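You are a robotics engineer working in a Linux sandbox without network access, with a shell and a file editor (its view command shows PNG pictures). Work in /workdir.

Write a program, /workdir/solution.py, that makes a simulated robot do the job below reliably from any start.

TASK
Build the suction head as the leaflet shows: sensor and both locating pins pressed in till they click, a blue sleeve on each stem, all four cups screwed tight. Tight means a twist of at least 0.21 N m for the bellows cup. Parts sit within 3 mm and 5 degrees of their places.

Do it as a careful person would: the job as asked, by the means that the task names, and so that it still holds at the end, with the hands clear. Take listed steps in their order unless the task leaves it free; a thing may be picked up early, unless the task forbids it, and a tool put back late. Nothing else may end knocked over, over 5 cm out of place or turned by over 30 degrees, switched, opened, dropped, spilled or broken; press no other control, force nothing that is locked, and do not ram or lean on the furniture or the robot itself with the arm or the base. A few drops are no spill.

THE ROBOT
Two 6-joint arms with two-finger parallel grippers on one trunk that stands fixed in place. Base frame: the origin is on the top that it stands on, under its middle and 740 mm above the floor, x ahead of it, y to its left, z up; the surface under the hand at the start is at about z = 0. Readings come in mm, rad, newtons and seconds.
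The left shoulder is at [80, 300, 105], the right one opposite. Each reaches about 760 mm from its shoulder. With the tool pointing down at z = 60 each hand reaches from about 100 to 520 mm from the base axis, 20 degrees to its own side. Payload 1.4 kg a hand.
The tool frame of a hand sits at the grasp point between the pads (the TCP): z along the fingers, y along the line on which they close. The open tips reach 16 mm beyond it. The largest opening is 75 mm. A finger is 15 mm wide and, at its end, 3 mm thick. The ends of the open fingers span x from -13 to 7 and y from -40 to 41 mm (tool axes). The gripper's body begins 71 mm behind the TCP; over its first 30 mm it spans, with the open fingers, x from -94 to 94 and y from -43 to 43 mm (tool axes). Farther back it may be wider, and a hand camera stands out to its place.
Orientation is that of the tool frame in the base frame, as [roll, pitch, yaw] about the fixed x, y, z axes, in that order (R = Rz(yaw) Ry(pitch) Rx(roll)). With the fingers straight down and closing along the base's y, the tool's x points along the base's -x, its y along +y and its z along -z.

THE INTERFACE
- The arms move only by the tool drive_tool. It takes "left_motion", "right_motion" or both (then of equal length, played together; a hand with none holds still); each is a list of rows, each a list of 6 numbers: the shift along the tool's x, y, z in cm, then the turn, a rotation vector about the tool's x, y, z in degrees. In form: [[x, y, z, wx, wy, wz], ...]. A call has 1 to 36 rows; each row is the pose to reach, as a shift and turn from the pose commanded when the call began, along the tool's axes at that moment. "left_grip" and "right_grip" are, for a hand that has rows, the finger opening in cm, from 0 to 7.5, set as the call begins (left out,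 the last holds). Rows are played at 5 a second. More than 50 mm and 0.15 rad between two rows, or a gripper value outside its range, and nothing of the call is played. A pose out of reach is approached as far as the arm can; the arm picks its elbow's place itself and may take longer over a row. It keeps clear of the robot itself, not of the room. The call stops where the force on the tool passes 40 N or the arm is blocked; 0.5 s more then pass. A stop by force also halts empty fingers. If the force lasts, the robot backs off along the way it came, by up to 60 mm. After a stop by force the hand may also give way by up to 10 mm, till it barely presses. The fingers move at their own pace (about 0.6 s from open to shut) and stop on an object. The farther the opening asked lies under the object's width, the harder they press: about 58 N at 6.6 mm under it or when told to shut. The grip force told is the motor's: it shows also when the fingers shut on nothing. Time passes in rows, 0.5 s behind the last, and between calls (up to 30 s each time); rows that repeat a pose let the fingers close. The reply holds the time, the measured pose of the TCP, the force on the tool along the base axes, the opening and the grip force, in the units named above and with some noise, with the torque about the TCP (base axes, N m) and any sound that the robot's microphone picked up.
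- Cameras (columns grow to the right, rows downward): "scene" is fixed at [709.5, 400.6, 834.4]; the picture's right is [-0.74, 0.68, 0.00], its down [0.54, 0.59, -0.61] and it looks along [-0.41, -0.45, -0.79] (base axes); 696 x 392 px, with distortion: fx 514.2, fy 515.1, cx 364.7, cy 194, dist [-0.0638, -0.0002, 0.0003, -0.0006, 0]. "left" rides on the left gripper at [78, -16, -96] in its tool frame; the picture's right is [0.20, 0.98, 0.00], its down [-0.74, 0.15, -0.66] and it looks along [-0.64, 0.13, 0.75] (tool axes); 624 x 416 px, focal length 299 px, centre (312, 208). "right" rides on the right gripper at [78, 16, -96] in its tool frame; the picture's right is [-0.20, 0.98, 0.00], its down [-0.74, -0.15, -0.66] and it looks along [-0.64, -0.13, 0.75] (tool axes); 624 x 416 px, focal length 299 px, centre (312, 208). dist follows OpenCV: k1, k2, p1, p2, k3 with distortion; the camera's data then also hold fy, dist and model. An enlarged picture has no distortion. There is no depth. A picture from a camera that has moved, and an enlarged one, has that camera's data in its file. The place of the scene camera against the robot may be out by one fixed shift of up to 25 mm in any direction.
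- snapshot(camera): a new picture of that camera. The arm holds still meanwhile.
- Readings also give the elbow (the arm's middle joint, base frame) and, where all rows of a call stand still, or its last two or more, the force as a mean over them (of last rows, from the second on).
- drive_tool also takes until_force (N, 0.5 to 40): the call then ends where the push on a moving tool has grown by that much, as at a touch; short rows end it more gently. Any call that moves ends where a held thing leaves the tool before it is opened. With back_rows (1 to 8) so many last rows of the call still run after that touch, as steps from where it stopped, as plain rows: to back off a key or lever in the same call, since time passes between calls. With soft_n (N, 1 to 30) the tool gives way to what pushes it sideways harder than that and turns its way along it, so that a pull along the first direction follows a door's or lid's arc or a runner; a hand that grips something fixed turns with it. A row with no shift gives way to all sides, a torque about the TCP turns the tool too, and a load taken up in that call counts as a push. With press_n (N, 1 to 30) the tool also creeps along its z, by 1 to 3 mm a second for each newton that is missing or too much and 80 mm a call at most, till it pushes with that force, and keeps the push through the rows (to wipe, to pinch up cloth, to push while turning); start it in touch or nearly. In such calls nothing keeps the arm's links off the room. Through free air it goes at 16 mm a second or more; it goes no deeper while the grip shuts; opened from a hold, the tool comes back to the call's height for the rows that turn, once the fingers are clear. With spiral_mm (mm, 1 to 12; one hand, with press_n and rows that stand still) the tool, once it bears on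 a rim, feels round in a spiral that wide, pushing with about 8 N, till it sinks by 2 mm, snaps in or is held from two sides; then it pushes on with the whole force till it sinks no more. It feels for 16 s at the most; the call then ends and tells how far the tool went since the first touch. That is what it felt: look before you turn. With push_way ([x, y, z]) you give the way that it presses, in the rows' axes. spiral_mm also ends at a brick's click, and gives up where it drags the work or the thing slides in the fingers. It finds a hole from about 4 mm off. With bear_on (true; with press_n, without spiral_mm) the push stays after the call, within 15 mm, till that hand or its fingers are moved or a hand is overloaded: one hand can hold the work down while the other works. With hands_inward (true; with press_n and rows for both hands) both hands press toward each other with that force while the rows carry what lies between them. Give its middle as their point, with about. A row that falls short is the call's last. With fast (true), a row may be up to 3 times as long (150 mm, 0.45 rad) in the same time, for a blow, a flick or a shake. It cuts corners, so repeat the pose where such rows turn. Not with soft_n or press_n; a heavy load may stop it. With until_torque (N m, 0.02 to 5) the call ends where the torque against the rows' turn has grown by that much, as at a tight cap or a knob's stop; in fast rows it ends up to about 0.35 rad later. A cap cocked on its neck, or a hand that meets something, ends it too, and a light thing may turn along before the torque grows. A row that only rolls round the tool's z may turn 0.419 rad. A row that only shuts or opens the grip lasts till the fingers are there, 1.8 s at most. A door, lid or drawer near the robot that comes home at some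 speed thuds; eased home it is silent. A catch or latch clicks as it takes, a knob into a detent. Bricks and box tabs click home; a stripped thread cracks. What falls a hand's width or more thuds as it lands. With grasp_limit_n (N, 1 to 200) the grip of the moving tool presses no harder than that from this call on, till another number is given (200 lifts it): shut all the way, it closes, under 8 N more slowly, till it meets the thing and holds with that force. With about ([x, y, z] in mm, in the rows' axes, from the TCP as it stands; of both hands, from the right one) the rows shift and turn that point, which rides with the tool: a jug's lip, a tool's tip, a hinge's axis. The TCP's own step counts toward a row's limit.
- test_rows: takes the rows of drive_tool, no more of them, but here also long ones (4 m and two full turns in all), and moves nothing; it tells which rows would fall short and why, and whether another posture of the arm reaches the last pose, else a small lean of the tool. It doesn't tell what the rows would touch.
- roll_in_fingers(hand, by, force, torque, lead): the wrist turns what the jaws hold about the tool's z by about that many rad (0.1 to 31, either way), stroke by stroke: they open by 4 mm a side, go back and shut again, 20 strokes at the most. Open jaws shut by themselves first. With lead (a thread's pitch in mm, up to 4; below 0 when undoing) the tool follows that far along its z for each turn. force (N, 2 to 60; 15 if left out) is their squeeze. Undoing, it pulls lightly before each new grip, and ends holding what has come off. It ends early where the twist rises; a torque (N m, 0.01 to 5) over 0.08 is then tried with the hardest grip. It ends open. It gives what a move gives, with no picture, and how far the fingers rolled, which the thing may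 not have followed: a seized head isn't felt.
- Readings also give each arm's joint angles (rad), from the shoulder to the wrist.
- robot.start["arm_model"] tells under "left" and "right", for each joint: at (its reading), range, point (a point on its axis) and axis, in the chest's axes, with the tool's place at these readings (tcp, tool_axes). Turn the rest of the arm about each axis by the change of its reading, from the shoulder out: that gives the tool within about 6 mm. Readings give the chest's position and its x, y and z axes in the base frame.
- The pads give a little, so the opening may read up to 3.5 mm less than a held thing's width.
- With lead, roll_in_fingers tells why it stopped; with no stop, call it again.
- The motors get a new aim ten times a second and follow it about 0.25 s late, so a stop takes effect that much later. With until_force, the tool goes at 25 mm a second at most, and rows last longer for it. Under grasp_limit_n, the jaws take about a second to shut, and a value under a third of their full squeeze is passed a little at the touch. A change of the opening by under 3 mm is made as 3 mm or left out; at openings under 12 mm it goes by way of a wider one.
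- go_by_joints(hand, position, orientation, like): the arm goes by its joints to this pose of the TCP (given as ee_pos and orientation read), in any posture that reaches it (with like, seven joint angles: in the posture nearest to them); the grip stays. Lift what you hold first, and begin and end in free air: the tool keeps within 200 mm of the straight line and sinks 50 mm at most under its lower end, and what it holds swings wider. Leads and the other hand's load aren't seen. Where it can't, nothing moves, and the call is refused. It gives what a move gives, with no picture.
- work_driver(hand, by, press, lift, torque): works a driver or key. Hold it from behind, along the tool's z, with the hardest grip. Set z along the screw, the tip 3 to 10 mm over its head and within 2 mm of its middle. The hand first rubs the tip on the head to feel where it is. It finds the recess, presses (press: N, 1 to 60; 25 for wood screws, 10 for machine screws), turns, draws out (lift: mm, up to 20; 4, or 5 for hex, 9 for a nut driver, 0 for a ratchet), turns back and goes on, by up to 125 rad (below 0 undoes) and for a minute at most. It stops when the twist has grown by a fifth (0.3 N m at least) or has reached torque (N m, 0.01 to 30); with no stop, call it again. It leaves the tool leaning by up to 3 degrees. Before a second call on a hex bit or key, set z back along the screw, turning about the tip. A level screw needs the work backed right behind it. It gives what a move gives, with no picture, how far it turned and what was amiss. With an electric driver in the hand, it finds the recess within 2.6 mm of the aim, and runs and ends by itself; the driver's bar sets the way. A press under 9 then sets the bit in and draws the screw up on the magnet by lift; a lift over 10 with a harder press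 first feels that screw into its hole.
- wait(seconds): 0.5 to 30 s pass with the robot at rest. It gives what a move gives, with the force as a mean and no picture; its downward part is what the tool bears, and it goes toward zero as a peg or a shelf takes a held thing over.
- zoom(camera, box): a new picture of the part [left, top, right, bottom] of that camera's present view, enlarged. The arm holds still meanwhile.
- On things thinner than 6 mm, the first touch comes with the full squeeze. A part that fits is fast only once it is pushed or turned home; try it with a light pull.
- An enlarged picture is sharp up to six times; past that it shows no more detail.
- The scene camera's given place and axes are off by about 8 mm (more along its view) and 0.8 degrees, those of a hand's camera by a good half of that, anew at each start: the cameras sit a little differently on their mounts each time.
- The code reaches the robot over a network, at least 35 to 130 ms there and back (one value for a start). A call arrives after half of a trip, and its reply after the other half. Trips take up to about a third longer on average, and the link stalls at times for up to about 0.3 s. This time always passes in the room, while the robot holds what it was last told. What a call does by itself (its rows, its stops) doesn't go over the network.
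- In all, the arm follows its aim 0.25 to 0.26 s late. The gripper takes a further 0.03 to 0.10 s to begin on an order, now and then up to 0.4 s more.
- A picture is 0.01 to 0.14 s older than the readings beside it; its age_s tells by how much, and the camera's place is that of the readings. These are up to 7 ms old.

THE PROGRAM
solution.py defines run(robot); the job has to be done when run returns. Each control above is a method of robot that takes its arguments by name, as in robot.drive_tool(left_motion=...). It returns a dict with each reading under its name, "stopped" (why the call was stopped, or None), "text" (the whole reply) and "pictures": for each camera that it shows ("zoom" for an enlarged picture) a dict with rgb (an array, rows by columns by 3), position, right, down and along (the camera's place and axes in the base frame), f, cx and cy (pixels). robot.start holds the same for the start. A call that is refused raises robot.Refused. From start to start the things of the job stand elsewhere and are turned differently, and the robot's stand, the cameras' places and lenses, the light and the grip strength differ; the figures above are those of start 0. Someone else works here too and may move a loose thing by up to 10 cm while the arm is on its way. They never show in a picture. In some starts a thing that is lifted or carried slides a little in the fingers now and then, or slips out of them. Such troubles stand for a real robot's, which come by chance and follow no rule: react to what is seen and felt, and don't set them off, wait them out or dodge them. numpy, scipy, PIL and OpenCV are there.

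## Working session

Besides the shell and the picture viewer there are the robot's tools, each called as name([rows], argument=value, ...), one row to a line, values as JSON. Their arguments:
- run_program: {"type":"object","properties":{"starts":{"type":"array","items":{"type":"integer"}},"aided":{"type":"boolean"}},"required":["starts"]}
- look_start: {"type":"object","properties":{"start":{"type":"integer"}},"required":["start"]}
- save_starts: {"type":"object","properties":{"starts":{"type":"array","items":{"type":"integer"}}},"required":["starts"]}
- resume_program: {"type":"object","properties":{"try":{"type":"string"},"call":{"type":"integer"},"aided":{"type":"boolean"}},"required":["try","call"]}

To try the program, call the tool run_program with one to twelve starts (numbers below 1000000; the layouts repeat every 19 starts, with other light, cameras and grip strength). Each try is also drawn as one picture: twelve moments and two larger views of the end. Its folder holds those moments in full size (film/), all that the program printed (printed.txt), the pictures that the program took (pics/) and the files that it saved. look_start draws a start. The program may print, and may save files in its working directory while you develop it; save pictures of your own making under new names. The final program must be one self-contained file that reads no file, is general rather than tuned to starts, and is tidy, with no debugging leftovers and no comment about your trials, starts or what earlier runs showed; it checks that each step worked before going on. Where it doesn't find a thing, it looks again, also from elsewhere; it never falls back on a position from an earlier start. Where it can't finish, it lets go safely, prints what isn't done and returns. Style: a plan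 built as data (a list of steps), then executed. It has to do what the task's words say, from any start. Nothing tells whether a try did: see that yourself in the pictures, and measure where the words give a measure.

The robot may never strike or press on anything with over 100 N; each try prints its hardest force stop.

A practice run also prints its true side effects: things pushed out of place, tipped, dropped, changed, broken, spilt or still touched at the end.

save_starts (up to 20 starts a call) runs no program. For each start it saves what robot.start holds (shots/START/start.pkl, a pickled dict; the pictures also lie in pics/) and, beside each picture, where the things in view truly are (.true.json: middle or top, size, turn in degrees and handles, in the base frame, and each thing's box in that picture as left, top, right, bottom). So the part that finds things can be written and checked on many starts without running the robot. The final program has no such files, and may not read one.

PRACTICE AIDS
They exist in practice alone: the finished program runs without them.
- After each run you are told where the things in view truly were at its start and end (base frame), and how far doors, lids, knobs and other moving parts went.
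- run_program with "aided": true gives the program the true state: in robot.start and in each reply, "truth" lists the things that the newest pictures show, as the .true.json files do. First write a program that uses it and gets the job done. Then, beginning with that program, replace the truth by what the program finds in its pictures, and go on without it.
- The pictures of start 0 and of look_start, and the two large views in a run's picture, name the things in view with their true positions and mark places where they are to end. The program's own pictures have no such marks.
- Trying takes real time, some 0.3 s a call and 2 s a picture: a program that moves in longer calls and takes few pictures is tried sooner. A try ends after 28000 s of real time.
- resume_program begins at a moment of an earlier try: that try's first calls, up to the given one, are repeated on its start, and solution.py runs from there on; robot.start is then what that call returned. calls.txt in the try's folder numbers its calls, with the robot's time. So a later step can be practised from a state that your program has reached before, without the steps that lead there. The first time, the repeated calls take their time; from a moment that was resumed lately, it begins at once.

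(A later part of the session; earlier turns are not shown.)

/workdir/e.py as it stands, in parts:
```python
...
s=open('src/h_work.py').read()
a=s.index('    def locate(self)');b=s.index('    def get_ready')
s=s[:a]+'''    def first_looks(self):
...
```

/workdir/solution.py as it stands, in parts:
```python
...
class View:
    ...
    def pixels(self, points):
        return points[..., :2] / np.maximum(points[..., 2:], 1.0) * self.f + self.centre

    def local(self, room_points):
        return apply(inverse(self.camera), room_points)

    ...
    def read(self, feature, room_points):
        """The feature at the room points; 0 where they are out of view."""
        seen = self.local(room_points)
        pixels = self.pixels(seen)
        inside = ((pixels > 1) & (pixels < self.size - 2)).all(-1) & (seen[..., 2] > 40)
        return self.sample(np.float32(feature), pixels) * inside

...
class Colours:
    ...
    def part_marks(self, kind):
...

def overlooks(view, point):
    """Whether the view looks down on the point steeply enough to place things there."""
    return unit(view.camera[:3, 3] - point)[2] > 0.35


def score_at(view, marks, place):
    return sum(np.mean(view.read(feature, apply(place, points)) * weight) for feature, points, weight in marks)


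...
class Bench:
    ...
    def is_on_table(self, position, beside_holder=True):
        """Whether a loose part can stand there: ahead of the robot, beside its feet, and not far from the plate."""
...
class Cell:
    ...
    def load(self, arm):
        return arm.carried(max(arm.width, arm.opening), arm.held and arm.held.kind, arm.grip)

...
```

View /workdir/runs/033_start101/film.png

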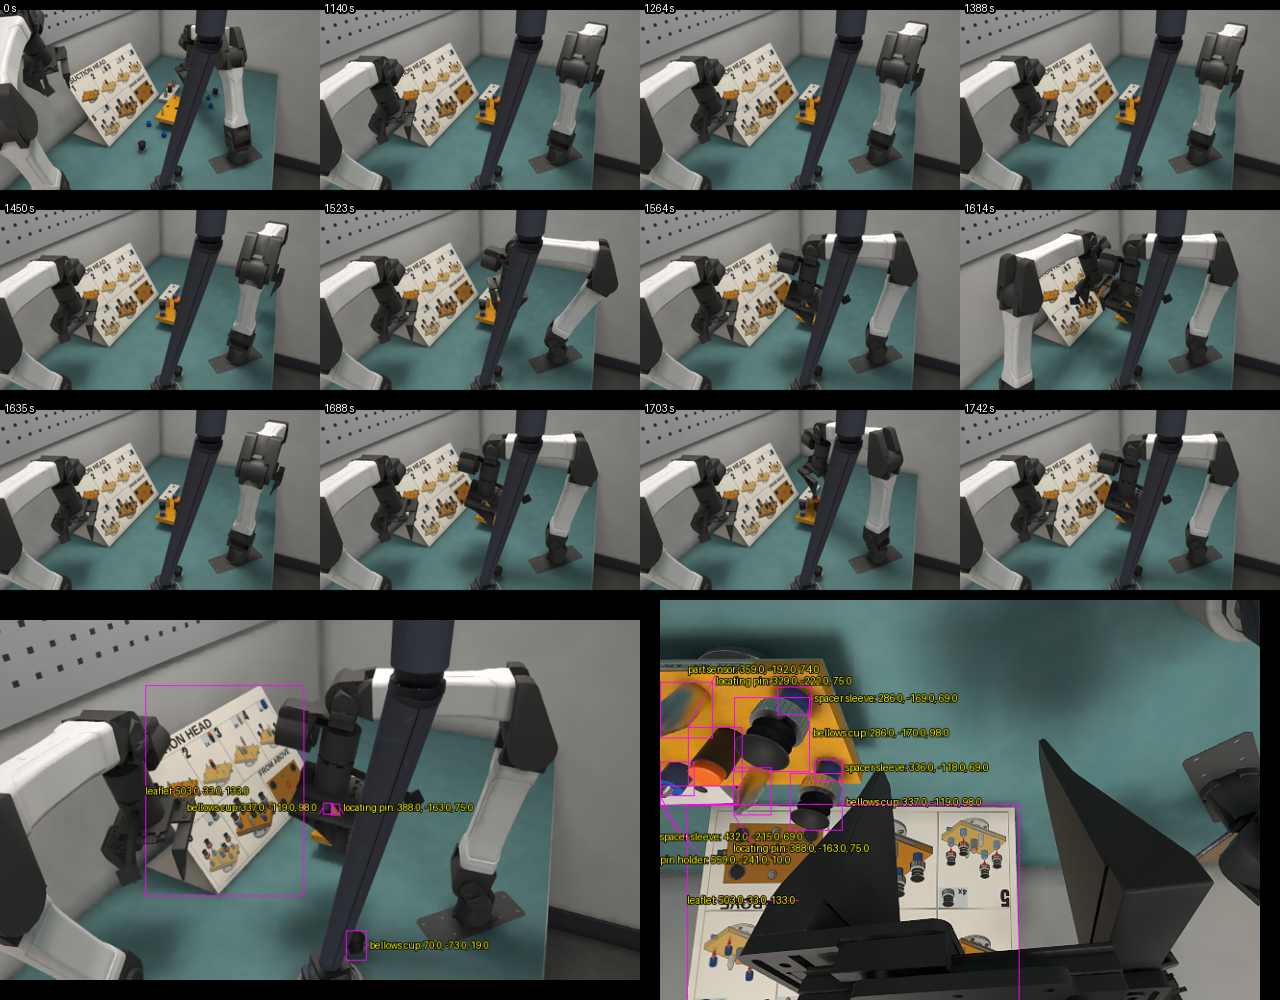

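```bash
cd /workdir && cat replay.py; cat calls.py; sed -n 330,360p runs/033_start101/log.txt | cut -c1-160; python calls.py 033_start101 570 612 | cut -c1-170
```

```text
import pickle,sys,os,types,numpy as np
class Halt(BaseException): pass
def replay(run,upto):
    """state of the run's own program just before call upto+1; returns (namespace, job, records)"""
    st,rec=pickle.load(open(f'/workdir/runs/{run}/rec.pkl','rb'));G={'__name__':'sol'}
    exec(open(f'/workdir/runs/{run}/solution.py').read().split('\nimport time,pickle')[0],G);G['log']=lambda *a,**k:None;G['DUMP']={}
    box={}
    class R:
        start=st;n=0
        class Refused(Exception):pass
        def __getattr__(s,name):
            def f(**k):
                if s.n>=upto: raise Halt
                assert rec[s.n][0]==name,(s.n,name,rec[s.n][0]);s.n+=1;return rec[s.n-1][2]
            return f
    J=G['Job'];i=J.__init__
    def init(s,r): box['job']=s;i(s,r)
    J.__init__=init
    try:G['run'](R())
    except Halt:pass
    np.set_printoptions(precision=2,suppress=True,linewidth=200)
    return G,box['job'],rec
import sys,pickle
exec(open('/workdir/dev.py').read())
st,rec=pickle.load(open(f'/workdir/runs/{sys.argv[1]}/rec.pkl','rb'))
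for i in range(int(sys.argv[2]),int(sys.argv[3])+1):
    n,k,o=rec[i-1]
    if n=='drive_tool':
        h='left' if 'left_motion' in k else 'right';q=posture_of(h,tp(o,h))
        print(i,len(k[h+'_motion']),k.get(h+'_grip',''),np.array(k[h+'_motion'][-1]).round(1),'->',np.array(o[h+'_ee_pos']),q,np.array(o[h+'_contact_force']),o[h+'_width'],(o['stopped'] or '')[:70],o['text'].partition('heard')[2][:30].split('\n')[0])
[574]   plate [-0.27 -1.01  0.01] [-0.05 -0.06 -0.01] 0.60 309 #144
[574]   on seat 22.93 [-0.12  0.2  -0.12] 0.81 289 #145
[574] checked cup 0.81
[575] leaflet 0.58 [514.  32.] -46.50
[577] leaflet 0.58 [514.  32.] -46.50
[580] leaflet 0.43 [514.  32.] -46.50
[583] leaflet 0.58 [514.  32.] -46.50
[586] leaflet 0.58 [514.  32.] -46.50
[589] leaflet 0.58 [514.  32.] -46.50
[592] leaflet 0.59 [514.  32.] -46.50
[595] leaflet 0.59 [514.  32.] -46.50
[609] SETBACK cup (68, 36) no cup is to be found within reach
[612] leaflet 0.25 [514.  32.] -46.50
[615] leaflet 0.57 [514.  32.] -46.50
[618] leaflet 0.45 [514.  32.] -46.50
[621] leaflet 0.57 [514.  32.] -46.50
[624] leaflet 0.57 [514.  32.] -46.50
[627] leaflet 0.57 [514.  32.] -46.50
[630] leaflet 0.57 [514.  32.] -46.50
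[633] leaflet 0.57 [514.  32.] -46.50
[647] SETBACK cup (68, 36) no cup is to be found within reach
[650] leaflet 0.23 [514.  32.] -46.50
[653] leaflet 0.58 [514.  32.] -46.50
[656] leaflet 0.46 [514.  32.] -46.50
[659] leaflet 0.58 [514.  32.] -46.50
[662] leaflet 0.58 [514.  32.] -46.50
[665] leaflet 0.58 [514.  32.] -46.50
[668] leaflet 0.59 [514.  32.] -46.50
[671] leaflet 0.59 [514.  32.] -46.50
[685] SETBACK cup (68, 36) no cup is to be found within reach
[688] leaflet 0.24 [514.  32.] -46.50
570 2  [-0.1 -0.2  0.   0.4 -0.3 -3.8] -> [ 379.6 -267.6   97.9] [ 0.01  0.35  1.52  1.31 -0.01 -0.78] [2.4 0.4 1. ] 28.9  
571 3 4.0 [0. 0. 0. 0. 0. 0.] -> [ 375.4 -268.8   98.4] [ 0.01  0.35  1.52  1.33 -0.02 -0.78] [1.1 0.6 0.8] 39.5  
572 9  [-0.1 -0.1 -4.   0.6  0.5 -0.7] -> [ 371.7 -268.6  136.2] [ 0.01  0.38  1.35  1.52 -0.02 -0.78] [-2.7  0.  -1.3] 39.5  
576 19 7.5 [ 10.   -3.4  -2.1  -7.3 -15.4 -66.1] -> [ 279.4 -227.3  166.3] [ 0.34 -0.13  1.77  1.34 -0.02  0.05] [-0.1  0.6  0.5] 74.9  
579 11 7.5 [  3.   14.1  -0.8  -6.3   0.5 -34.1] -> [ 195.7 -108.2  163.9] [ 0.97 -0.1   1.75  1.35 -0.01  0.03] [-1. -1.  0.] 74.9  
582 21 7.5 [ 17.  -21.6  -2.4  11.5  -0.4  69.5] -> [ 285.4 -367.   166.9] [-0.27 -0.12  1.75  1.33 -0.01  0.05] [0.7 0.3 0.3] 74.9  
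585 11 7.5 [  5.2 -13.3  -0.6   6.    2.2  36.3] -> [ 203.5 -483.   165. ] [-0.89 -0.1   1.75  1.35 -0.01  0.02] [-0.9  1.2 -1.2] 74.9  
588 21 7.5 [ 13.   28.2  -1.8 -11.4  -1.8 -72. ] -> [ 330.8 -205.2  160.8] [ 0.35  0.09  1.58  1.32 -0.    0.06] [ 0.  0. -1.] 74.9  
591 21 7.5 [  9.8   7.2  -1.6  10.7 -10.6  30.5] -> [ 216.2 -173.5  160.6] [ 0.78 -0.33  1.95  1.34 -0.32 -0.9 ] [-0.2  0.5  0.3] 74.9  
594 28 7.5 [ -6.2 -11.8   3.6 -25.9  -0.1 -55.8] -> [ 266.5 -304.1  154.8] [-0.1  -0.31  1.95  1.32  0.31  0.97] [ 0.7  0.9 -0.4] 74.9  
597 22  [-10.7  17.6   3.    1.6  11.5  -8. ] -> [ 193.6 -110.   168.7] [ 0.98 -0.12  1.75  1.35 -0.02  0.06] [ 0.1 -1.2 -0.7] 74.9  
598 22 7.5 [-15.  -24.8   2.7  11.8  -9.9  39.8] -> [295.8  -3.7 159.4] [-0.9   0.34  1.28  1.22 -0.02  0.05] [-0.4  1.8 -1. ] 74.9  
599 5 7.5 [-3.7 -5.1  0.7  2.5 -5.6  9.4] -> [295.8  -3.7 159.4] [-0.9   0.34  1.28  1.22 -0.02  0.05] [-0.8  1.8 -0.7] 74.9  
600 5 7.5 [-3.7 -5.1  0.7  2.5 -5.6  9.4] -> [295.8  -3.8 159.4] [-0.9   0.34  1.28  1.22 -0.02  0.05] [-0.3  1.8 -1.3] 74.9  
601 5 7.5 [-3.7 -5.1  0.7  2.5 -5.6  9.4] -> [295.8  -3.8 159.5] [-0.9   0.34  1.28  1.22 -0.02  0.05] [ 0.1  1.7 -0.9] 74.9  
602 5 7.5 [-3.7 -5.1  0.7  2.5 -5.6  9.4] -> [295.8  -3.9 159.5] [-0.9   0.34  1.28  1.22 -0.02  0.05] [-0.5  2.  -1.4] 74.9  
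603 5 7.5 [-3.7 -5.1  0.7  2.5 -5.6  9.4] -> [295.8  -3.9 159.5] [-0.9   0.34  1.28  1.22 -0.02  0.05] [-0.9  1.1 -0.9] 74.9  
604 5 7.5 [-3.7 -5.1  0.7  2.8 -5.6  9.3] -> [295.8  -4.  159.5] [-0.9   0.34  1.28  1.22 -0.02  0.05] [-1.3  2.  -1.3] 74.9  
605 5 7.5 [-3.7 -5.1  0.7  2.7 -5.5  9.3] -> [295.8  -4.  159.5] [-0.9   0.34  1.28  1.22 -0.02  0.05] [-0.7  2.1 -0.7] 74.9  
606 5 7.5 [-3.7 -5.   0.7  2.5 -5.5  9.3] -> [295.8  -4.1 159.5] [-0.9   0.34  1.28  1.22 -0.02  0.05] [ 0.   1.6 -1.1] 74.9  
607 5 7.5 [-3.6 -5.   0.7  2.5 -5.5  9.3] -> [295.8  -4.1 159.6] [-0.9   0.34  1.28  1.22 -0.02  0.05] [-0.1  0.9 -0.6] 74.9  
608 5 7.5 [-3.6 -5.   0.7  2.5 -5.5  9.3] -> [295.8  -4.2 159.6] [-0.9   0.34  1.28  1.22 -0.02  0.05] [ 0.   2.  -1.6] 74.9  
609 5 7.5 [-3.6 -5.   0.7  2.5 -5.5  9.3] -> [295.8  -4.2 159.6] [-0.9   0.34  1.28  1.22 -0.02  0.05] [-0.3  2.7 -0.8] 74.9  
610 2  [0. 0. 0. 0. 0. 0.] -> [295.9  -4.2 159.6] [-0.9   0.34  1.28  1.22 -0.02  0.05] [-0.5  1.2 -0.5] 74.9  
611 7  [-0.3  0.2 -2.  -0.1  0.7 -0.3] -> [297.1   3.1 167.2] [-0.89  0.37  1.2   1.31 -0.    0.04] [-0.5  2.2 -4.2] 74.9  
```

```bash
cd /workdir && grep -vE "leaflet|  plate |lowered|foot|stroke|snug" runs/033_start232/log.txt | sed -n 8,75p | cut -c1-190
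```

```text
[30]   holder [ 3.37 -5.26  1.54  0.02] 0.66 335 #8
[30]   part sensor [ 406.52 -172.44    9.54] 0.00 [ 1.27 -0.91 -1.26  0.  ] 0.78 216 #9
[36]   holder [-2.83  1.61  1.51 -0.01] 0.58 290 #10
[36]   part sensor [ 403.7  -174.07    9.51] 0.00 [ 1.37 -1.08 -0.88  0.  ] 0.74 202 #11
[36]   poised [3.73 2.19 1.11]
[40]   holder [-0.17 -0.78  2.88 -0.  ] 0.61 326 #12
[40]   part sensor [ 404.29 -174.62   10.88] 0.00 [ 0.82 -0.72 -0.98  0.  ] 0.74 199 #13
[40]   poised [-0.46  0.05 -2.44]
[41]   down [-0.69  0.02 -1.91] [-2.3  4.1 -0.2]
[42]   closed 22.60 [-1.5  2.   0.7]
[47]   grip [ 0.58  0.38 -0.33] [ 0.11 -1.62] 0.65 140 | [ 0.16  0.36 -0.08] [ 0.17 -2.23] 0.66 #14
[51]   grip [ 0.51  0.37 -0.31] [ 0.1  -1.54] 0.61 130 | [ 0.26  0.34 -0.16] [ 0.17 -1.96] 0.62 #16
[55]   grip [ 0.61  0.38 -0.38] [ 0.09 -1.36] 0.62 132 | [ 0.51  0.37 -0.3 ] [ 0.17 -1.62] 0.63 #18
[59]   grip [ 0.46  0.4  -0.27] [ 0.15 -1.65] 0.61 132 | [-0.07  0.31  0.06] [ 0.35 -2.54] 0.59 #20
[63]   grip [ 0.53  0.39 -0.33] [ 0.07 -1.48] 0.59 125 | [ 0.74  0.23 -1.7 ] [-0.14  3.3 ] 0.49 #22
[79]   on seat -12.00 [ 0.77  1.17 -1.13] 0.68 151 #25
[79]   on seat -12 [ 0.77  1.17 -1.13] 0.68 151 #26
[79]   on seat -8 [ 0.74  1.11 -2.95] 0.51 141
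[79]   on seat -4 [ 0.71  1.06 -0.82] 0.44 125
[79]   on seat 0 [ 0.71  1.07 -4.14] 0.39 128
[79] checked sensor -1.13
[80] locating pin right [ 376. -222.   11.] lean 0 tip 0 slant 0 heading 14 cost 7.54
[96]   holder [ 0.84  2.29 -0.77  0.01] 0.85 314 #34
[96]   part locating pin [ 375.05 -220.24    7.23] 0.00 [0.42 0.04 0.14 0.  ] 0.64 119 #35
[102]   holder [ 0.96  1.64 -1.03  0.  ] 0.82 298 #36
[102]   part locating pin [ 374.25 -218.67    6.97] 0.00 [0.07 0.04 0.43 0.  ] 0.62 116 #37
[102]   poised [ 0.54 -2.58  1.69]
[106]   holder [ 0.29 -0.15 -1.03  0.  ] 0.81 290 #38
[106]   part locating pin [ 374.54 -218.5     6.97] 0.00 [ 0.02 -0.02  0.48 -0.  ] 0.70 130 #39
[106]   poised [-1.66 -0.89 -2.49]
[107]   down [-0.61  0.57  2.74] [ 0.2 -0.2  0.4]
[108]   closed 17.00 [ 0.3 -0.3  1.4]
[109] ! set down [151.39 -52.54   0.  ] heading 70 tip 0
[113]   grip [ 0.53 -0.03 -0.14] [-0.19 -0.32] 0.69 97 | [ 1.4  -0.17 -1.41] [-0.09  0.96] 0.73 #40
[120] locating pin left [151. -53.   0.] lean 0 tip 0 slant 0 heading -63 cost 1.70
[124]   part locating pin [151.39 -52.54   0.  ] 0.00 [ 5.24 -0.43 -0.12  0.  ] 0.23 46 #41
[126]   part locating pin [151.39 -52.54   0.  ] 0.00 [ 6.92  2.46  0.04 -0.  ] 0.23 48 #42
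[128] recognised locating pin [151. -54.  -1.] [(0.59, 60, 0, 0), (0.36, 45, 318, 90), (0.35, 41, 127, 90), (0.32, 40, 311, 90)] #43
[128] SETBACK locating pin (0, -42) the locating pin is not as it was
[131] locating pin left [151. -54.  -1.] lean 0 tip 0 slant 0 heading -64 cost 4.68
[134]   part locating pin [151.17 -54.33  -0.71] 0.00 [ 0.36 -0.65 -1.15  0.  ] 0.64 130 #44
[140]   part locating pin [151.53 -54.98  -1.15] 0.00 [-0.02 -0.04 -0.8   0.  ] 0.74 148 #45
[140]   poised [ 1.62 -4.58  4.82]
[144]   part locating pin [151.51 -55.02  -0.8 ] 0.00 [ 0.58  0.28 -0.65  0.  ] 0.64 130 #46
[144]   poised [ 1.17 -1.82  0.84]
[148]   part locating pin [152.09 -54.74  -0.65] 0.00 [-2.59  3.47  0.14 -0.  ] 0.29 58 #47
[148] SETBACK locating pin (0, -42) the locating pin is no longer under the fingers
[151] locating pin right [ 430. -123.    7.] lean -14 tip 0 slant 0 heading 110 cost 5.20
[155]   holder [-0.67 -0.26 -0.19  0.  ] 0.75 146 #48
[155]   part locating pin [ 429.5  -123.99    7.81] 0.00 [ 0.   -0.13  0.76 -0.  ] 0.66 122 #49
[161]   holder [ 0.49  0.12 -0.26 -0.  ] 0.74 147 #50
[161]   part locating pin [ 429.69 -123.53    7.74] 0.00 [ 0.06 -0.17  0.69 -0.  ] 0.66 122 #51
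[161]   poised [ 0.77 -2.14 -0.63]
[165]   holder [-0.57 -0.14 -0.15 -0.  ] 0.75 147 #52
[165]   part locating pin [ 429.55 -124.1     7.85] 0.00 [-0.03 -0.16  0.71 -0.  ] 0.73 134 #53
[165]   poised [-0.4  -0.67 -2.4 ]
[166]   down [-0.49  0.88  2.03] [-0.2  0.1  0.3]
[167]   closed 16.60 [1.  1.2 2.2]
[172]   grip [ 0.53 -0.02  0.08] [-0.13  0.13] 0.69 97 | [ 0.73 -0.1  -0.46] [-0.13  0.29] 0.71 #54
[176]   grip [ 0.52 -0.04 -0.03] [-0.08  0.  ] 0.70 98 | [ 0.71 -0.08 -0.48] [-0.1   0.28] 0.72 #56
[180]   grip [ 0.51 -0.02  0.09] [-0.12  0.16] 0.71 100 | [ 0.65 -0.06 -0.28] [-0.12  0.26] 0.72 #58
[184]   grip [ 0.51 -0.01  0.08] [-0.12  0.16] 0.71 99 | [ 0.71 -0.08 -0.49] [-0.1   0.31] 0.73 #60
[188]   grip [ 0.52 -0.01  0.07] [-0.12  0.14] 0.71 100 | [ 0.6  -0.04 -0.13] [-0.13  0.2 ] 0.74 #62
[192]   grip [ 0.52 -0.02  0.05] [-0.14  0.18] 0.69 97 | [ 0.56 -0.04 -0.04] [-0.15  0.2 ] 0.69 #64
[205]   on seat -12.00 [ 0.14 -0.53 -3.48] 0.70 70 #67
[205] checked locating pin -3.48
[206] locating pin left [152. -55.  -1.] lean 0 tip 0 slant 0 heading -63 cost 7.41
[211]   part locating pin [152.09 -54.74  -0.65] 0.00 [-0.55  0.18 -0.7   0.  ] 0.69 139 #68
```

```bash
cd /workdir && grep -vE "leaflet|  plate |lowered|foot|stroke|snug" runs/033_start255/log.txt | tail -32 | cut -c1-230; cat show.py
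```

```text
[569] tight 982 lean 0 idle 0.05
[574]   on seat 22.00 [-0.36 -0.2   0.88] 0.71 274 #154
[574] checked cup 0.88
[575] cup right [ 573. -390.    0.] lean 28 tip 0 slant 0 heading -10 cost 8.68
[578]   part cup [ 572.76 -389.56    0.  ] 0.00 [ 4.96  7.7  -0.05  0.  ] 0.05 22 #155
[578] SETBACK cup (68, 36) the cup is not as it was
[628] SETBACK cup (68, 36) no cup is to be found within reach
[668] SETBACK cup (68, 36) no cup is to be found within reach
[708] SETBACK cup (68, 36) no cup is to be found within reach
[736] cup right [ 528. -360.    0.] lean 0 tip 0 slant 0 heading -103 cost 4.56
[739]   part cup [ 527.75 -359.67    0.  ] 0.00 [-0.76  3.56  1.79 -0.  ] 0.73 279 #162
[745]   part cup [ 526.99 -356.1     1.79] 0.00 [-0.55 -2.21  2.31 -0.  ] 0.76 304 #163
[745]   poised [1.96 2.59 4.43]
[749]   part cup [ 526.44 -358.31    2.31] 0.00 [-0.23 -0.16  2.26 -0.  ] 0.77 308 #164
[749]   poised [ 3.93 -0.43  4.69]
[753]   part cup [ 526.22 -358.47    2.26] 0.00 [ 0.27  0.03  1.85 -0.  ] 0.77 309 #165
[753]   poised [-1.27  0.53  0.86]
[754]   down [ 1.29 -0.17 -1.2 ] [0.6 0.9 0.9]
[755]   closed 30.40 [0.8 0.3 2.9]
[761]   grip [ 0.11 -0.04 -0.38] [ 0.1 -0.3] 0.83 267 | [ 0.12 -0.03 -0.39] [ 0.13 -0.31] 0.83 #166
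[765]   grip [ 0.07 -0.03 -0.32] [ 0.06 -0.32] 0.88 284 | [ 0.08 -0.02 -0.33] [ 0.08 -0.32] 0.89 #168
[769]   grip [ 0.07 -0.01 -0.3 ] [ 0.05 -0.32] 0.89 284 | [ 0.07 -0.01 -0.31] [ 0.06 -0.32] 0.88 #170
[773]   grip [ 0.07 -0.02 -0.31] [ 0.03 -0.34] 0.86 274 | [ 0.09 -0.02 -0.33] [ 0.04 -0.33] 0.86 #172
[777]   grip [ 0.05 -0.   -0.27] [ 0.03 -0.36] 0.85 271 | [ 0.06  0.   -0.28] [ 0.05 -0.35] 0.85 #174
[781]   grip [ 0.07  0.01 -0.3 ] [ 0.03 -0.35] 0.88 282 | [ 0.07  0.01 -0.31] [ 0.04 -0.36] 0.88 #176
[828]   stop d: stopped in row 26 (right hand): the t 32.74 [-0.16 -0.23  0.01]
[831] tight 983 lean 0 idle 0.03
[836]   on seat 22.99 [ 0.56 -0.3   0.18] 0.69 280 #181
[836]   on seat 22 [ 0.57 -0.29  1.16] 0.68 277
[836]   on seat 26 [ 0.56 -0.3  -2.83] 0.68 278
[836]   on seat 30 [-0.31 -0.29 -1.91] 0.21 85
[836] checked cup 1.17
import sys,cv2,numpy as np
# show.py RUN n1 n2 ... -> v/a.png (each overlay scaled to width W)
run=sys.argv[1];W=1100;ims=[]
for n in sys.argv[2:]:
    im=cv2.imread(f'/workdir/runs/{run}/f{int(n):03}.jpg');s=W/1872;im=cv2.resize(im,None,fx=s,fy=s,interpolation=cv2.INTER_AREA)
    c=np.zeros((im.shape[0],W,3),np.uint8);c[:,:im.shape[1]]=im[:,:W];cv2.putText(c,n,(5,20),0,.7,(255,0,255),2);ims.append(c)
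cv2.imwrite('/workdir/v/a.png',np.vstack(ims))
```

```bash
cd /workdir && grep -vE "leaflet|  plate |lowered|foot|stroke|snug" runs/033_start232/log.txt | sed -n 76,112p | cut -c1-190; python show.py 033_start232 41 46 47
```

```text
[217]   part locating pin [151.53 -54.55  -0.7 ] 0.00 [ 5.85  3.71 -0.05  0.  ] 0.29 60 #69
[217] SETBACK locating pin (0, 42) the locating pin is no longer under the fingers
[220] locating pin left [152. -55.  -1.] lean 0 tip 0 slant 0 heading -64 cost 10.42
[223]   part locating pin [151.53 -54.55  -0.7 ] 0.00 [-0.44 -0.48 -0.7   0.  ] 0.66 132 #70
[229]   part locating pin [151.09 -55.03  -0.7 ] 0.00 [-0.59  5.05  0.24 -0.  ] 0.27 55 #71
[229] SETBACK locating pin (0, 42) the locating pin is no longer under the fingers
[232] locating pin left [151. -55.  -1.] lean 0 tip 0 slant 0 heading -64 cost 13.41
[235]   part locating pin [151.09 -55.03  -0.7 ] 0.00 [ 0.47  0.32 -0.85  0.  ] 0.69 138 #72
[241]   part locating pin [151.56 -54.71  -0.85] 0.00 [5.51 2.26 0.04 0.  ] 0.25 50 #73
[241] SETBACK locating pin (0, 42) the locating pin is no longer under the fingers
[244] locating pin left [152. -55.  -1.] lean 0 tip 0 slant 0 heading -64 cost 16.41
[247]   part locating pin [151.56 -54.71  -0.85] 0.00 [-0.32 -0.14 -0.92  0.  ] 0.63 126 #74
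[253]   part locating pin [151.23 -54.85  -0.92] 0.00 [ 3.73  4.54  0.1  -0.  ] 0.24 49 #75
[253] SETBACK locating pin (0, 42) the locating pin is no longer under the fingers
[256] locating pin left [151. -55.  -1.] lean 0 tip 0 slant 0 heading -64 cost 19.42
[259]   part locating pin [151.23 -54.85  -0.92] 0.00 [-0.35 -0.5  -0.88  0.  ] 0.72 144 #76
[265]   part locating pin [150.89 -55.35  -0.88] 0.00 [ 0.75  0.5  -0.85  0.  ] 0.65 132 #77
[265]   poised [-0.5   0.18 -0.47]
[266]   down [-0.17 -1.55  0.43] [-0.1 -0.3  0. ]
[267]   closed 17.00 [0.1 0.1 2.2]
[271]   grip [ 0.4   0.12 -0.21] [ 0.14 -0.05] 0.69 95 | [ 1.05  0.26 -1.01] [0.13 0.5 ] 0.71 #78
[275]   grip [0.17 0.07 0.03] [ 0.13 -0.19] 0.67 94 | [ 1.07  0.22 -1.06] [0.   0.58] 0.68 #80
[279]   grip [ 0.18  0.1  -0.06] [0.11 0.07] 0.70 98 | [ 0.57  0.17 -0.58] [0.05 0.5 ] 0.72 #82
[283]   grip [ 0.19  0.09 -0.08] [0.07 0.11] 0.72 101 | [ 0.57  0.15 -0.57] [0.  0.5] 0.78 #84
[287]   grip [0.09 0.08 0.05] [ 0.09 -0.06] 0.74 104 | [ 0.27  0.11 -0.17] [0.07 0.13] 0.75 #86
[297]   on seat -12.00 [-0.27 -0.24 -0.76] 0.57 82 #89
[297]   on seat -12 [-0.27 -0.24 -0.76] 0.57 82 #90
[297]   on seat -8 [-0.16 -0.12 -3.7 ] 0.60 112
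[297]   on seat -4 [-0.36 -0.44 -0.54] 0.39 73
[297]   on seat 0 [-0.35 -0.43 -1.75] 0.32 66
[297] checked locating pin 0.30
[298] sleeve left [106. -21.   0.] lean 0 tip 0 slant 0 heading -82 cost 1.82
[301]   part sleeve [105.51 -20.63   0.  ] 0.00 [-0.05 -2.31 -1.05  0.  ] 0.87 192 #91
[307]   part sleeve [105.46 -22.94  -1.05] 0.00 [-0.03 -0.56 -0.96  0.  ] 0.88 195 #92
[307]   poised [0.69 1.72 0.02]
[311]   part sleeve [105.43 -23.5   -0.96] 0.00 [ 0.05  0.24 -1.12  0.  ] 0.90 198 #93
[311]   poised [ 0.93 -0.56  0.89]
```

View /workdir/v/a.png

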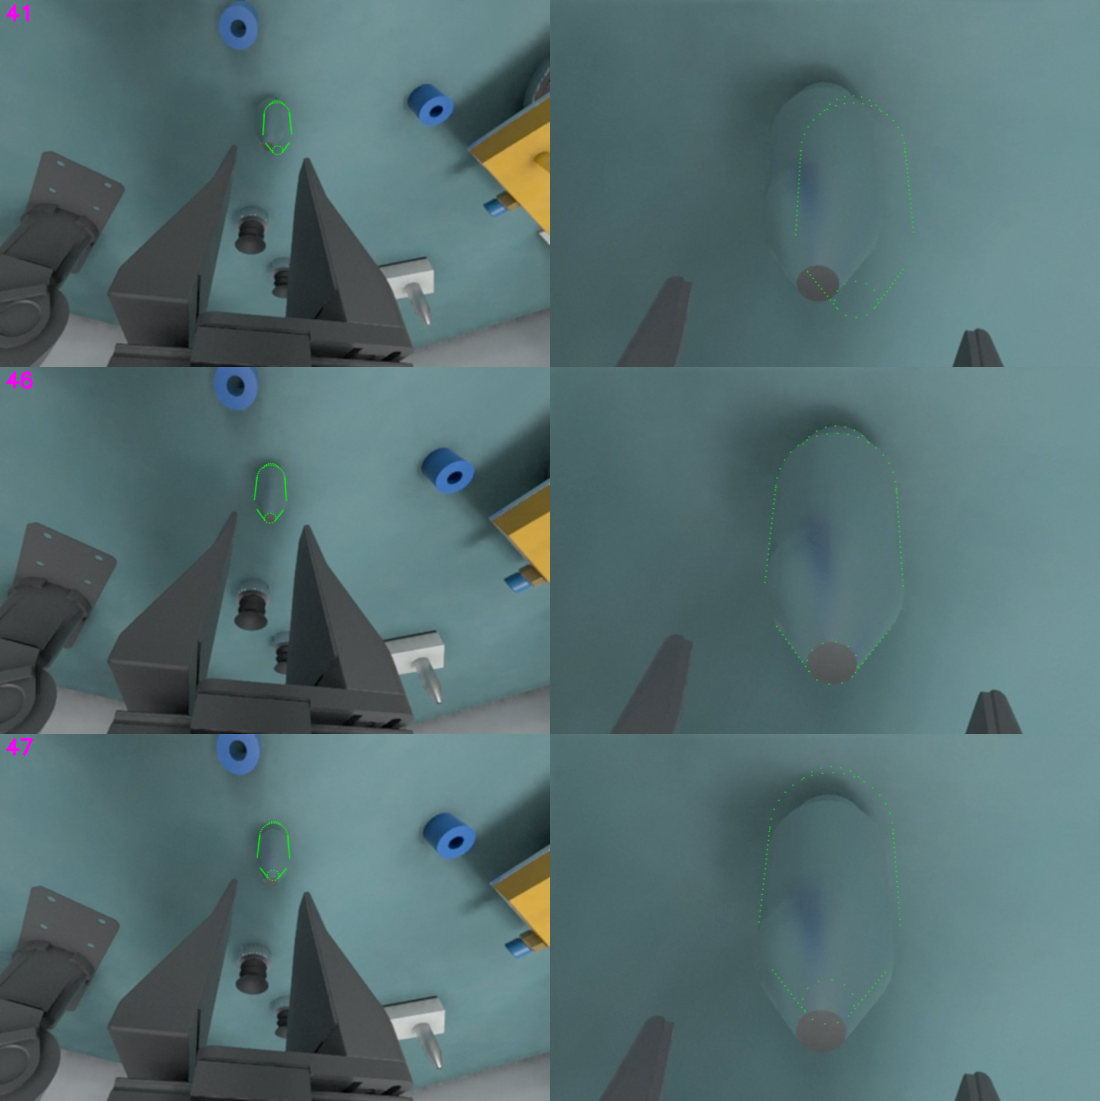

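```bash
cd /workdir && cat > w1.py <<'EOF'
import sys,cv2,numpy as np
from replay import replay
run=sys.argv[1];a,b=int(sys.argv[2]),int(sys.argv[3]);spot=np.array([float(sys.argv[4]),float(sys.argv[5]),0])
import pickle
st,rec=pickle.load(open(f'runs/{run}/rec.pkl','rb'));G={'__name__':'sol'}
exec(open(f'runs/{run}/solution.py').read().split('\nimport time,pickle')[0],G);G['log']=lambda *a,**k:None;G['DUMP']={}
np.set_printoptions(precision=2,suppress=True,linewidth=200)
class Halt(BaseException): pass
class R:
    start=st;n=0
    class Refused(Exception):pass
    def __getattr__(s,name):
        def f(**k):
            if s.n>=b: raise Halt
            assert rec[s.n][0]==name;s.n+=1;return rec[s.n-1][2]
        return f
r=R();B=G['Bench'];sp=B.survey_parts;ims=[]
def survey_parts(self,view,colours,kind,least,doubt):
    if r.n>=a and kind is G['CUPS']:
        marks=colours.part_marks(kind);pk=G['peaks'](view,marks,spot[:2],25,-3)[:1]
        px=view.pixels(view.local(spot+[0,0,19]))
        print(r.n,doubt,px,[(p.round(),round(s,2),[round(float(G['score_at'](view,[m],G['pose'](p))),2) for m in marks],G['overlooks'](view,p+[0,0,37]),self.is_on_table(p)) for p,s in pk],[p.spot.round() for p in self.parts if p.kind is kind])
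        im=view.rgb.copy();im[view.blocked>0]=im[view.blocked>0]*.6+[100,0,0];cv2.circle(im,tuple(int(v) for v in np.clip(px,-999,999)),22,(255,255,0),1);cv2.putText(im,str(r.n),(5,20),0,.7,(255,0,255),2);ims.append(cv2.resize(im,(468,300)))
    return sp(self,view,colours,kind,least,doubt)
B.survey_parts=survey_parts
try:G['run'](r)
except Halt:pass
ims=ims[:12]
while len(ims)%3: ims.append(ims[0]*0)
cv2.imwrite('v/a.png',np.vstack([np.hstack(ims[k:k+3]) for k in range(0,len(ims),3)])[...,::-1])
EOF
python w1.py 033_start255 575 600 527 -358
```

```text
bash: 10022 Killed                     python w1.py 033_start255 575 600 527 -358
```

View /workdir/v/a.png

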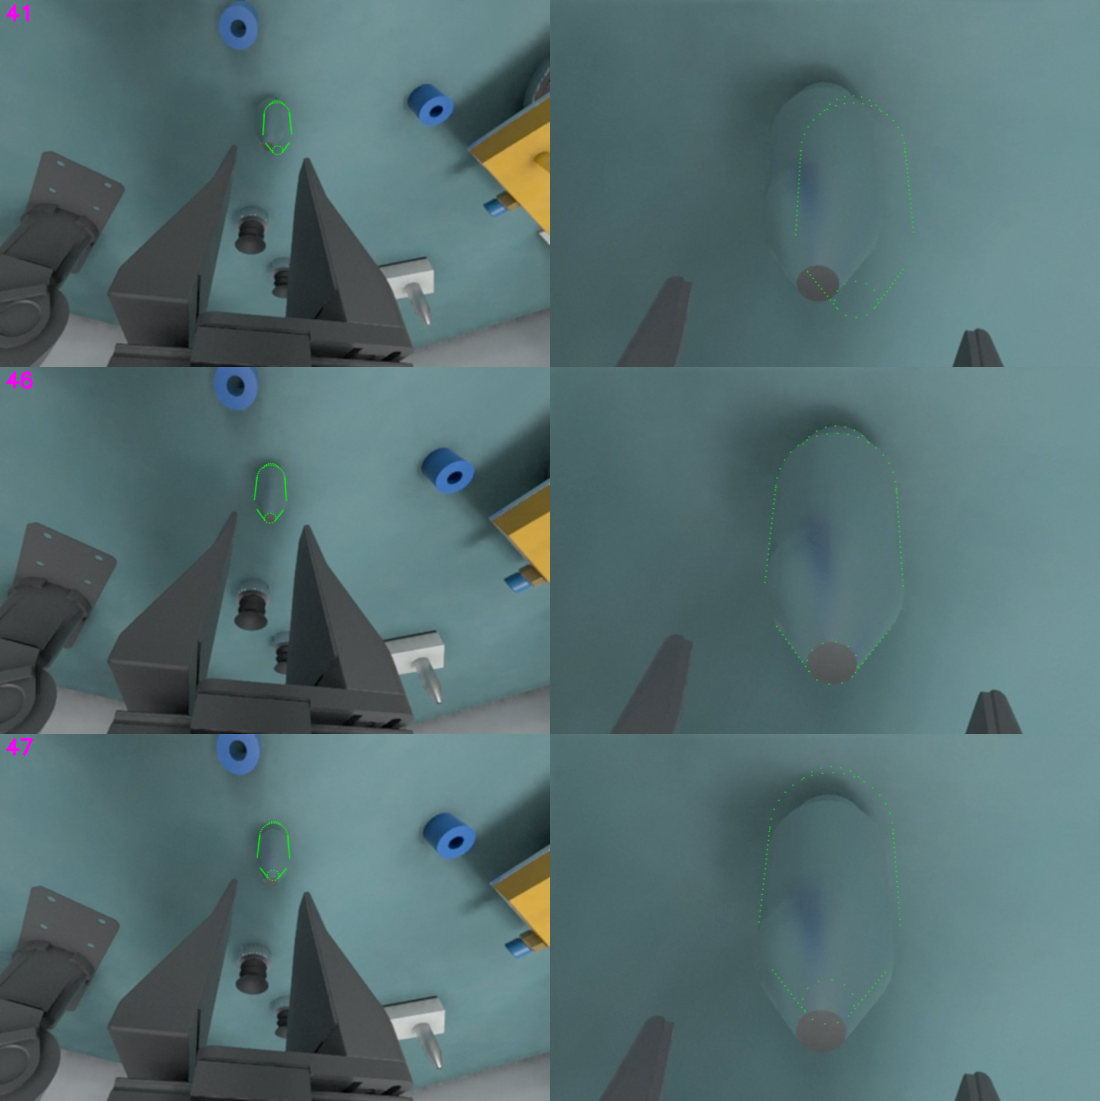

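```bash
cd /workdir && sed -i "s/pk=G\['peaks'\](view,marks,spot\[:2\],25,-3)\[:1\]/sc,stp=G['placings'](view,marks,spot[:2],18,3.,[0.]);sc=cv2.GaussianBlur(sc[0],(0,0),.8);i,j=np.unravel_index(sc.argmax(),sc.shape);pk=[(spot+[stp[i],stp[j],0],float(sc.max()))]/" w1.py && timeout 500 python w1.py 033_start255 575 600 527 -358
```

```text
575 7.0 [415.12 187.01] [(array([ 509., -376.,    0.]), -0.01, [0.0, -0.01], np.True_, np.True_)] [array([ 573., -390.,    0.])]
578 5.0 [324.93 -69.07] [(array([ 530., -358.,    0.]), 0.12, [0.04, 0.1], np.True_, np.True_)] [array([ 573., -390.,    0.])]
581 7.0 [415.12 187.01] [(array([ 509., -376.,    0.]), 0.07, [0.0, 0.09], np.True_, np.True_)] []
583 7.0 [415.12 187.01] [(array([ 509., -376.,    0.]), -0.31, [0.0, -0.2], np.True_, np.True_)] []
584 5.0 [165.79 222.94] [(array([ 527., -358.,    0.]), -0.06, [0.77, -0.76], np.True_, np.True_)] []
586 7.0 [415.12 187.01] [(array([ 509., -376.,    0.]), -0.35, [0.0, -0.34], np.True_, np.True_)] []
587 5.0 [-200.34  110.97] [(array([ 509., -376.,    0.]), 0.0, [0.0, 0.0], np.True_, np.True_)] []
589 7.0 [415.12 187.01] [(array([ 509., -376.,    0.]), -0.37, [0.0, -0.35], np.True_, np.True_)] []
590 5.0 [392.68 208.17] [(array([ 530., -361.,    0.]), 0.46, [0.64, -0.14], np.True_, np.True_)] []
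592 7.0 [415.12 187.01] [(array([ 509., -340.,    0.]), -0.53, [0.0, -0.48], np.True_, np.True_)] []
593 5.0 [718.47  71.9 ] [(array([ 509., -376.,    0.]), 0.02, [0.0, 0.02], np.True_, np.True_)] []
595 7.0 [415.12 187.01] [(array([ 509., -349.,    0.]), -1.08, [0.0, -1.01], np.True_, np.True_)] []
596 5.0 [173.03 229.28] [(array([ 512., -355.,    0.]), -0.59, [0.59, -1.14], np.True_, np.True_)] []
598 7.0 [415.12 187.01] [(array([ 509., -376.,    0.]), 0.13, [0.0, 0.13], np.True_, np.True_)] []
599 5.0 [-46.96   1.43] [(array([ 542., -355.,    0.]), 0.08, [0.0, 0.09], np.True_, np.True_)] []
```

View /workdir/v/a.png

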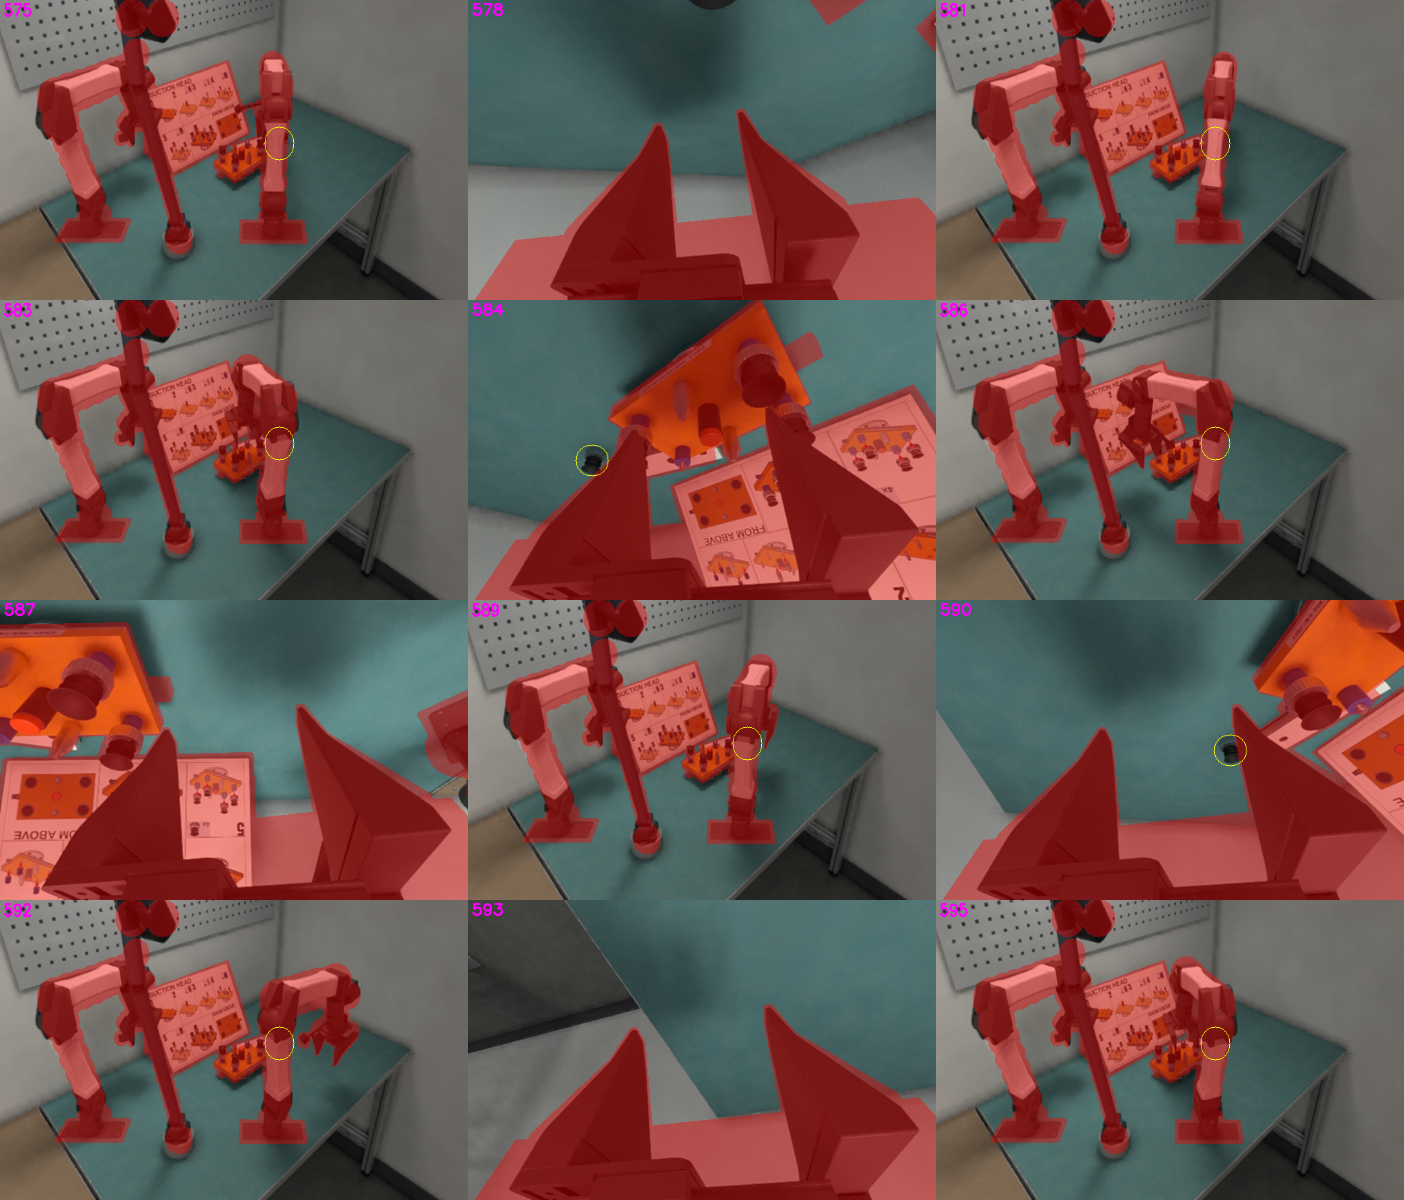

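```bash
cd /workdir && grep -l "left the tool" runs/*/log.txt runs/*/printed.txt 2>/dev/null | sed 's/\/[a-z]*.txt//' | sort -u | tr '\n' ' '; echo; cat dv3.py; cat dv4.py; for r in 033_start308 033_start271; do grep -nE -B4 -A14 "left the tool" runs/$r/log.txt | grep -vE "leaflet|  plate " | cut -c1-220; done
```

```text
runs/019_start13 runs/033_start271 runs/033_start308 
QUIET[0]=True
KINDS=DROPKINDS
_drive=Arm.drive;ST={}
def drive(self,aims,opening=None,**o):
    if 'rng' not in ST:
        ST['rng']=np.random.default_rng(int(abs(self.robot.start['pictures']['scene']['position'][0])*100)+SEED);ST['todo']=list(KINDS);ST['part']=None
    r=ST['rng']
    if self.held is not None and self.held is not ST['part']:
        ST['part']=self.held;ST['left']=None
        if self.held.kind.name in ST['todo']:
            ST['todo'].remove(self.held.kind.name);ST['left']=r.uniform(5,260)
    if self.held is not None and ST.get('left') is not None and opening is None:
        P=np.array([tool_of(self.hand,a)[:3,3] for a in [self.aim]+list(aims)]);d=np.cumsum(norm(np.diff(P,axis=0)))
        near=len(aims)<6 and self.tool[2,3]>75 and ST['left']<1e9 and ST.get('moved',0)>100
        if d[-1]>ST['left'] or near:
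            k=min(int(np.searchsorted(d,ST['left'])),len(aims)-1);ST['left']=None;ST['moved']=0
            _drive(self,list(aims[:k+1]));_drive(self,[aims[k]]*3,self.width+8);_drive(self,[aims[k]]*4,0)
            log('! DROP',self.held.kind.name,(self.tool@self.grip)[:3,3].round(),self.width,self.heard)
            raise Stop('dropped')
        ST['left']-=d[-1];ST['moved']=ST.get('moved',0)+d[-1]
    return _drive(self,aims,opening,**o)
Arm.drive=drive
run=spied(run)
DROPKINDS=["sensor","locating pin"];SEED=0
del PLAN[4:]
196-[318]   part sleeve [235.82  17.02  -0.29] 0.00 [-0.14  0.05 -0.68  0.  ] 0.88 130 #92
197-[318]   poised [-0.17  0.76 -0.7 ]
198-[319]   down [-0.05 -0.49  0.73] [0.6 0.6 1.2]
199-[320]   closed 19.20 [ 0.5  0.8 -0.3]
200:[321] SETBACK sleeve (68, -36) the left arm stopped: stopped in row 6 (left hand): the held thing left the tool; the commanded pose is now the measured one
201-[322] lost 0.00 [ 18.95 -48.43 -46.05] 
202-[330] recognised sleeve [240.  15.  -1.] [(0.93, 104, 0, 0), (0.54, 61, 22, 90), (0.54, 61, 22, 90), (0.53, 50, 285, 90)] #93
203-[331] sleeve left [240.  15.  -1.] lean 0 tip 0 slant 0 heading -154 cost 2.15
204-[334]   part sleeve [239.7   15.24  -1.14] 0.00 [-2.41  0.04 -0.51  0.  ] 0.94 147 #94
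205-[340]   part sleeve [237.29  15.28  -0.51] 0.00 [-0.53 -0.35 -0.38  0.  ] 0.91 116 #95
206-[340]   poised [0.77 0.04 0.47]
207-[341]   down [0.29 0.38 0.48] [-0.5  1.2  1.4]
208-[342]   closed 18.50 [ 1.1 -0.5  1.9]
209-[346]   grip [-0.35  0.14 -0.25] [-0.07  0.46] 0.90 122 | [-0.35  0.14 -0.25] [-0.1   0.48] 0.90 #96
211-[346]   foot [ 1.46 -1.09 29.96] [-0.06  0.89]
212-[350]   grip [-0.4   0.16 -0.19] [-0.05  0.49] 0.91 124 | [-0.4   0.16 -0.19] [-0.09  0.52] 0.92 #98
214-[350]   foot [-0.79  2.27  4.8 ] [-0.47 -0.35]
355-[608]   part cup [306.     3.65   0.67] 0.00 [ 1.65 -1.16  0.76 -0.  ] 0.62 264 #158
356-[608]   poised [-1.31 -0.41 -0.38]
357-[609]   down [-0.27  0.01  2.21] [0.  0.6 1.8]
358-[610]   closed 29.40 [-0.8 -0.5  2.7]
359:[611] SETBACK cup (68, 36) the right arm stopped: stopped in row 9 (right hand): the held thing left the tool; the commanded pose is now the measured one
360-[612] lost 0.00 [-240.44   69.64  -24.8 ] 
361-[618] recognised cup [311.  39.  -0.] [(0.52, 111, 80, 90), (0.52, 103, 257, 90), (0.5, 107, 80, 90), (0.45, 96, 308, 90)] #159
364-[620] cup left [311.  39.  -0.] lean -62 tip -90 slant 0 heading 260 cost 36.43
371-[634]   part cup [311.24  38.62  -0.45] 1.57 [ 6.19  2.17 -0.4  -0.03] 0.74 310 #166
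372-[640]   part cup [317.43  40.78  -0.4 ] 1.57 [-1.04 -0.21 -0.62  0.  ] 0.68 284 #167
373-[640]   poised [ 1.59  0.69 -0.41]
```

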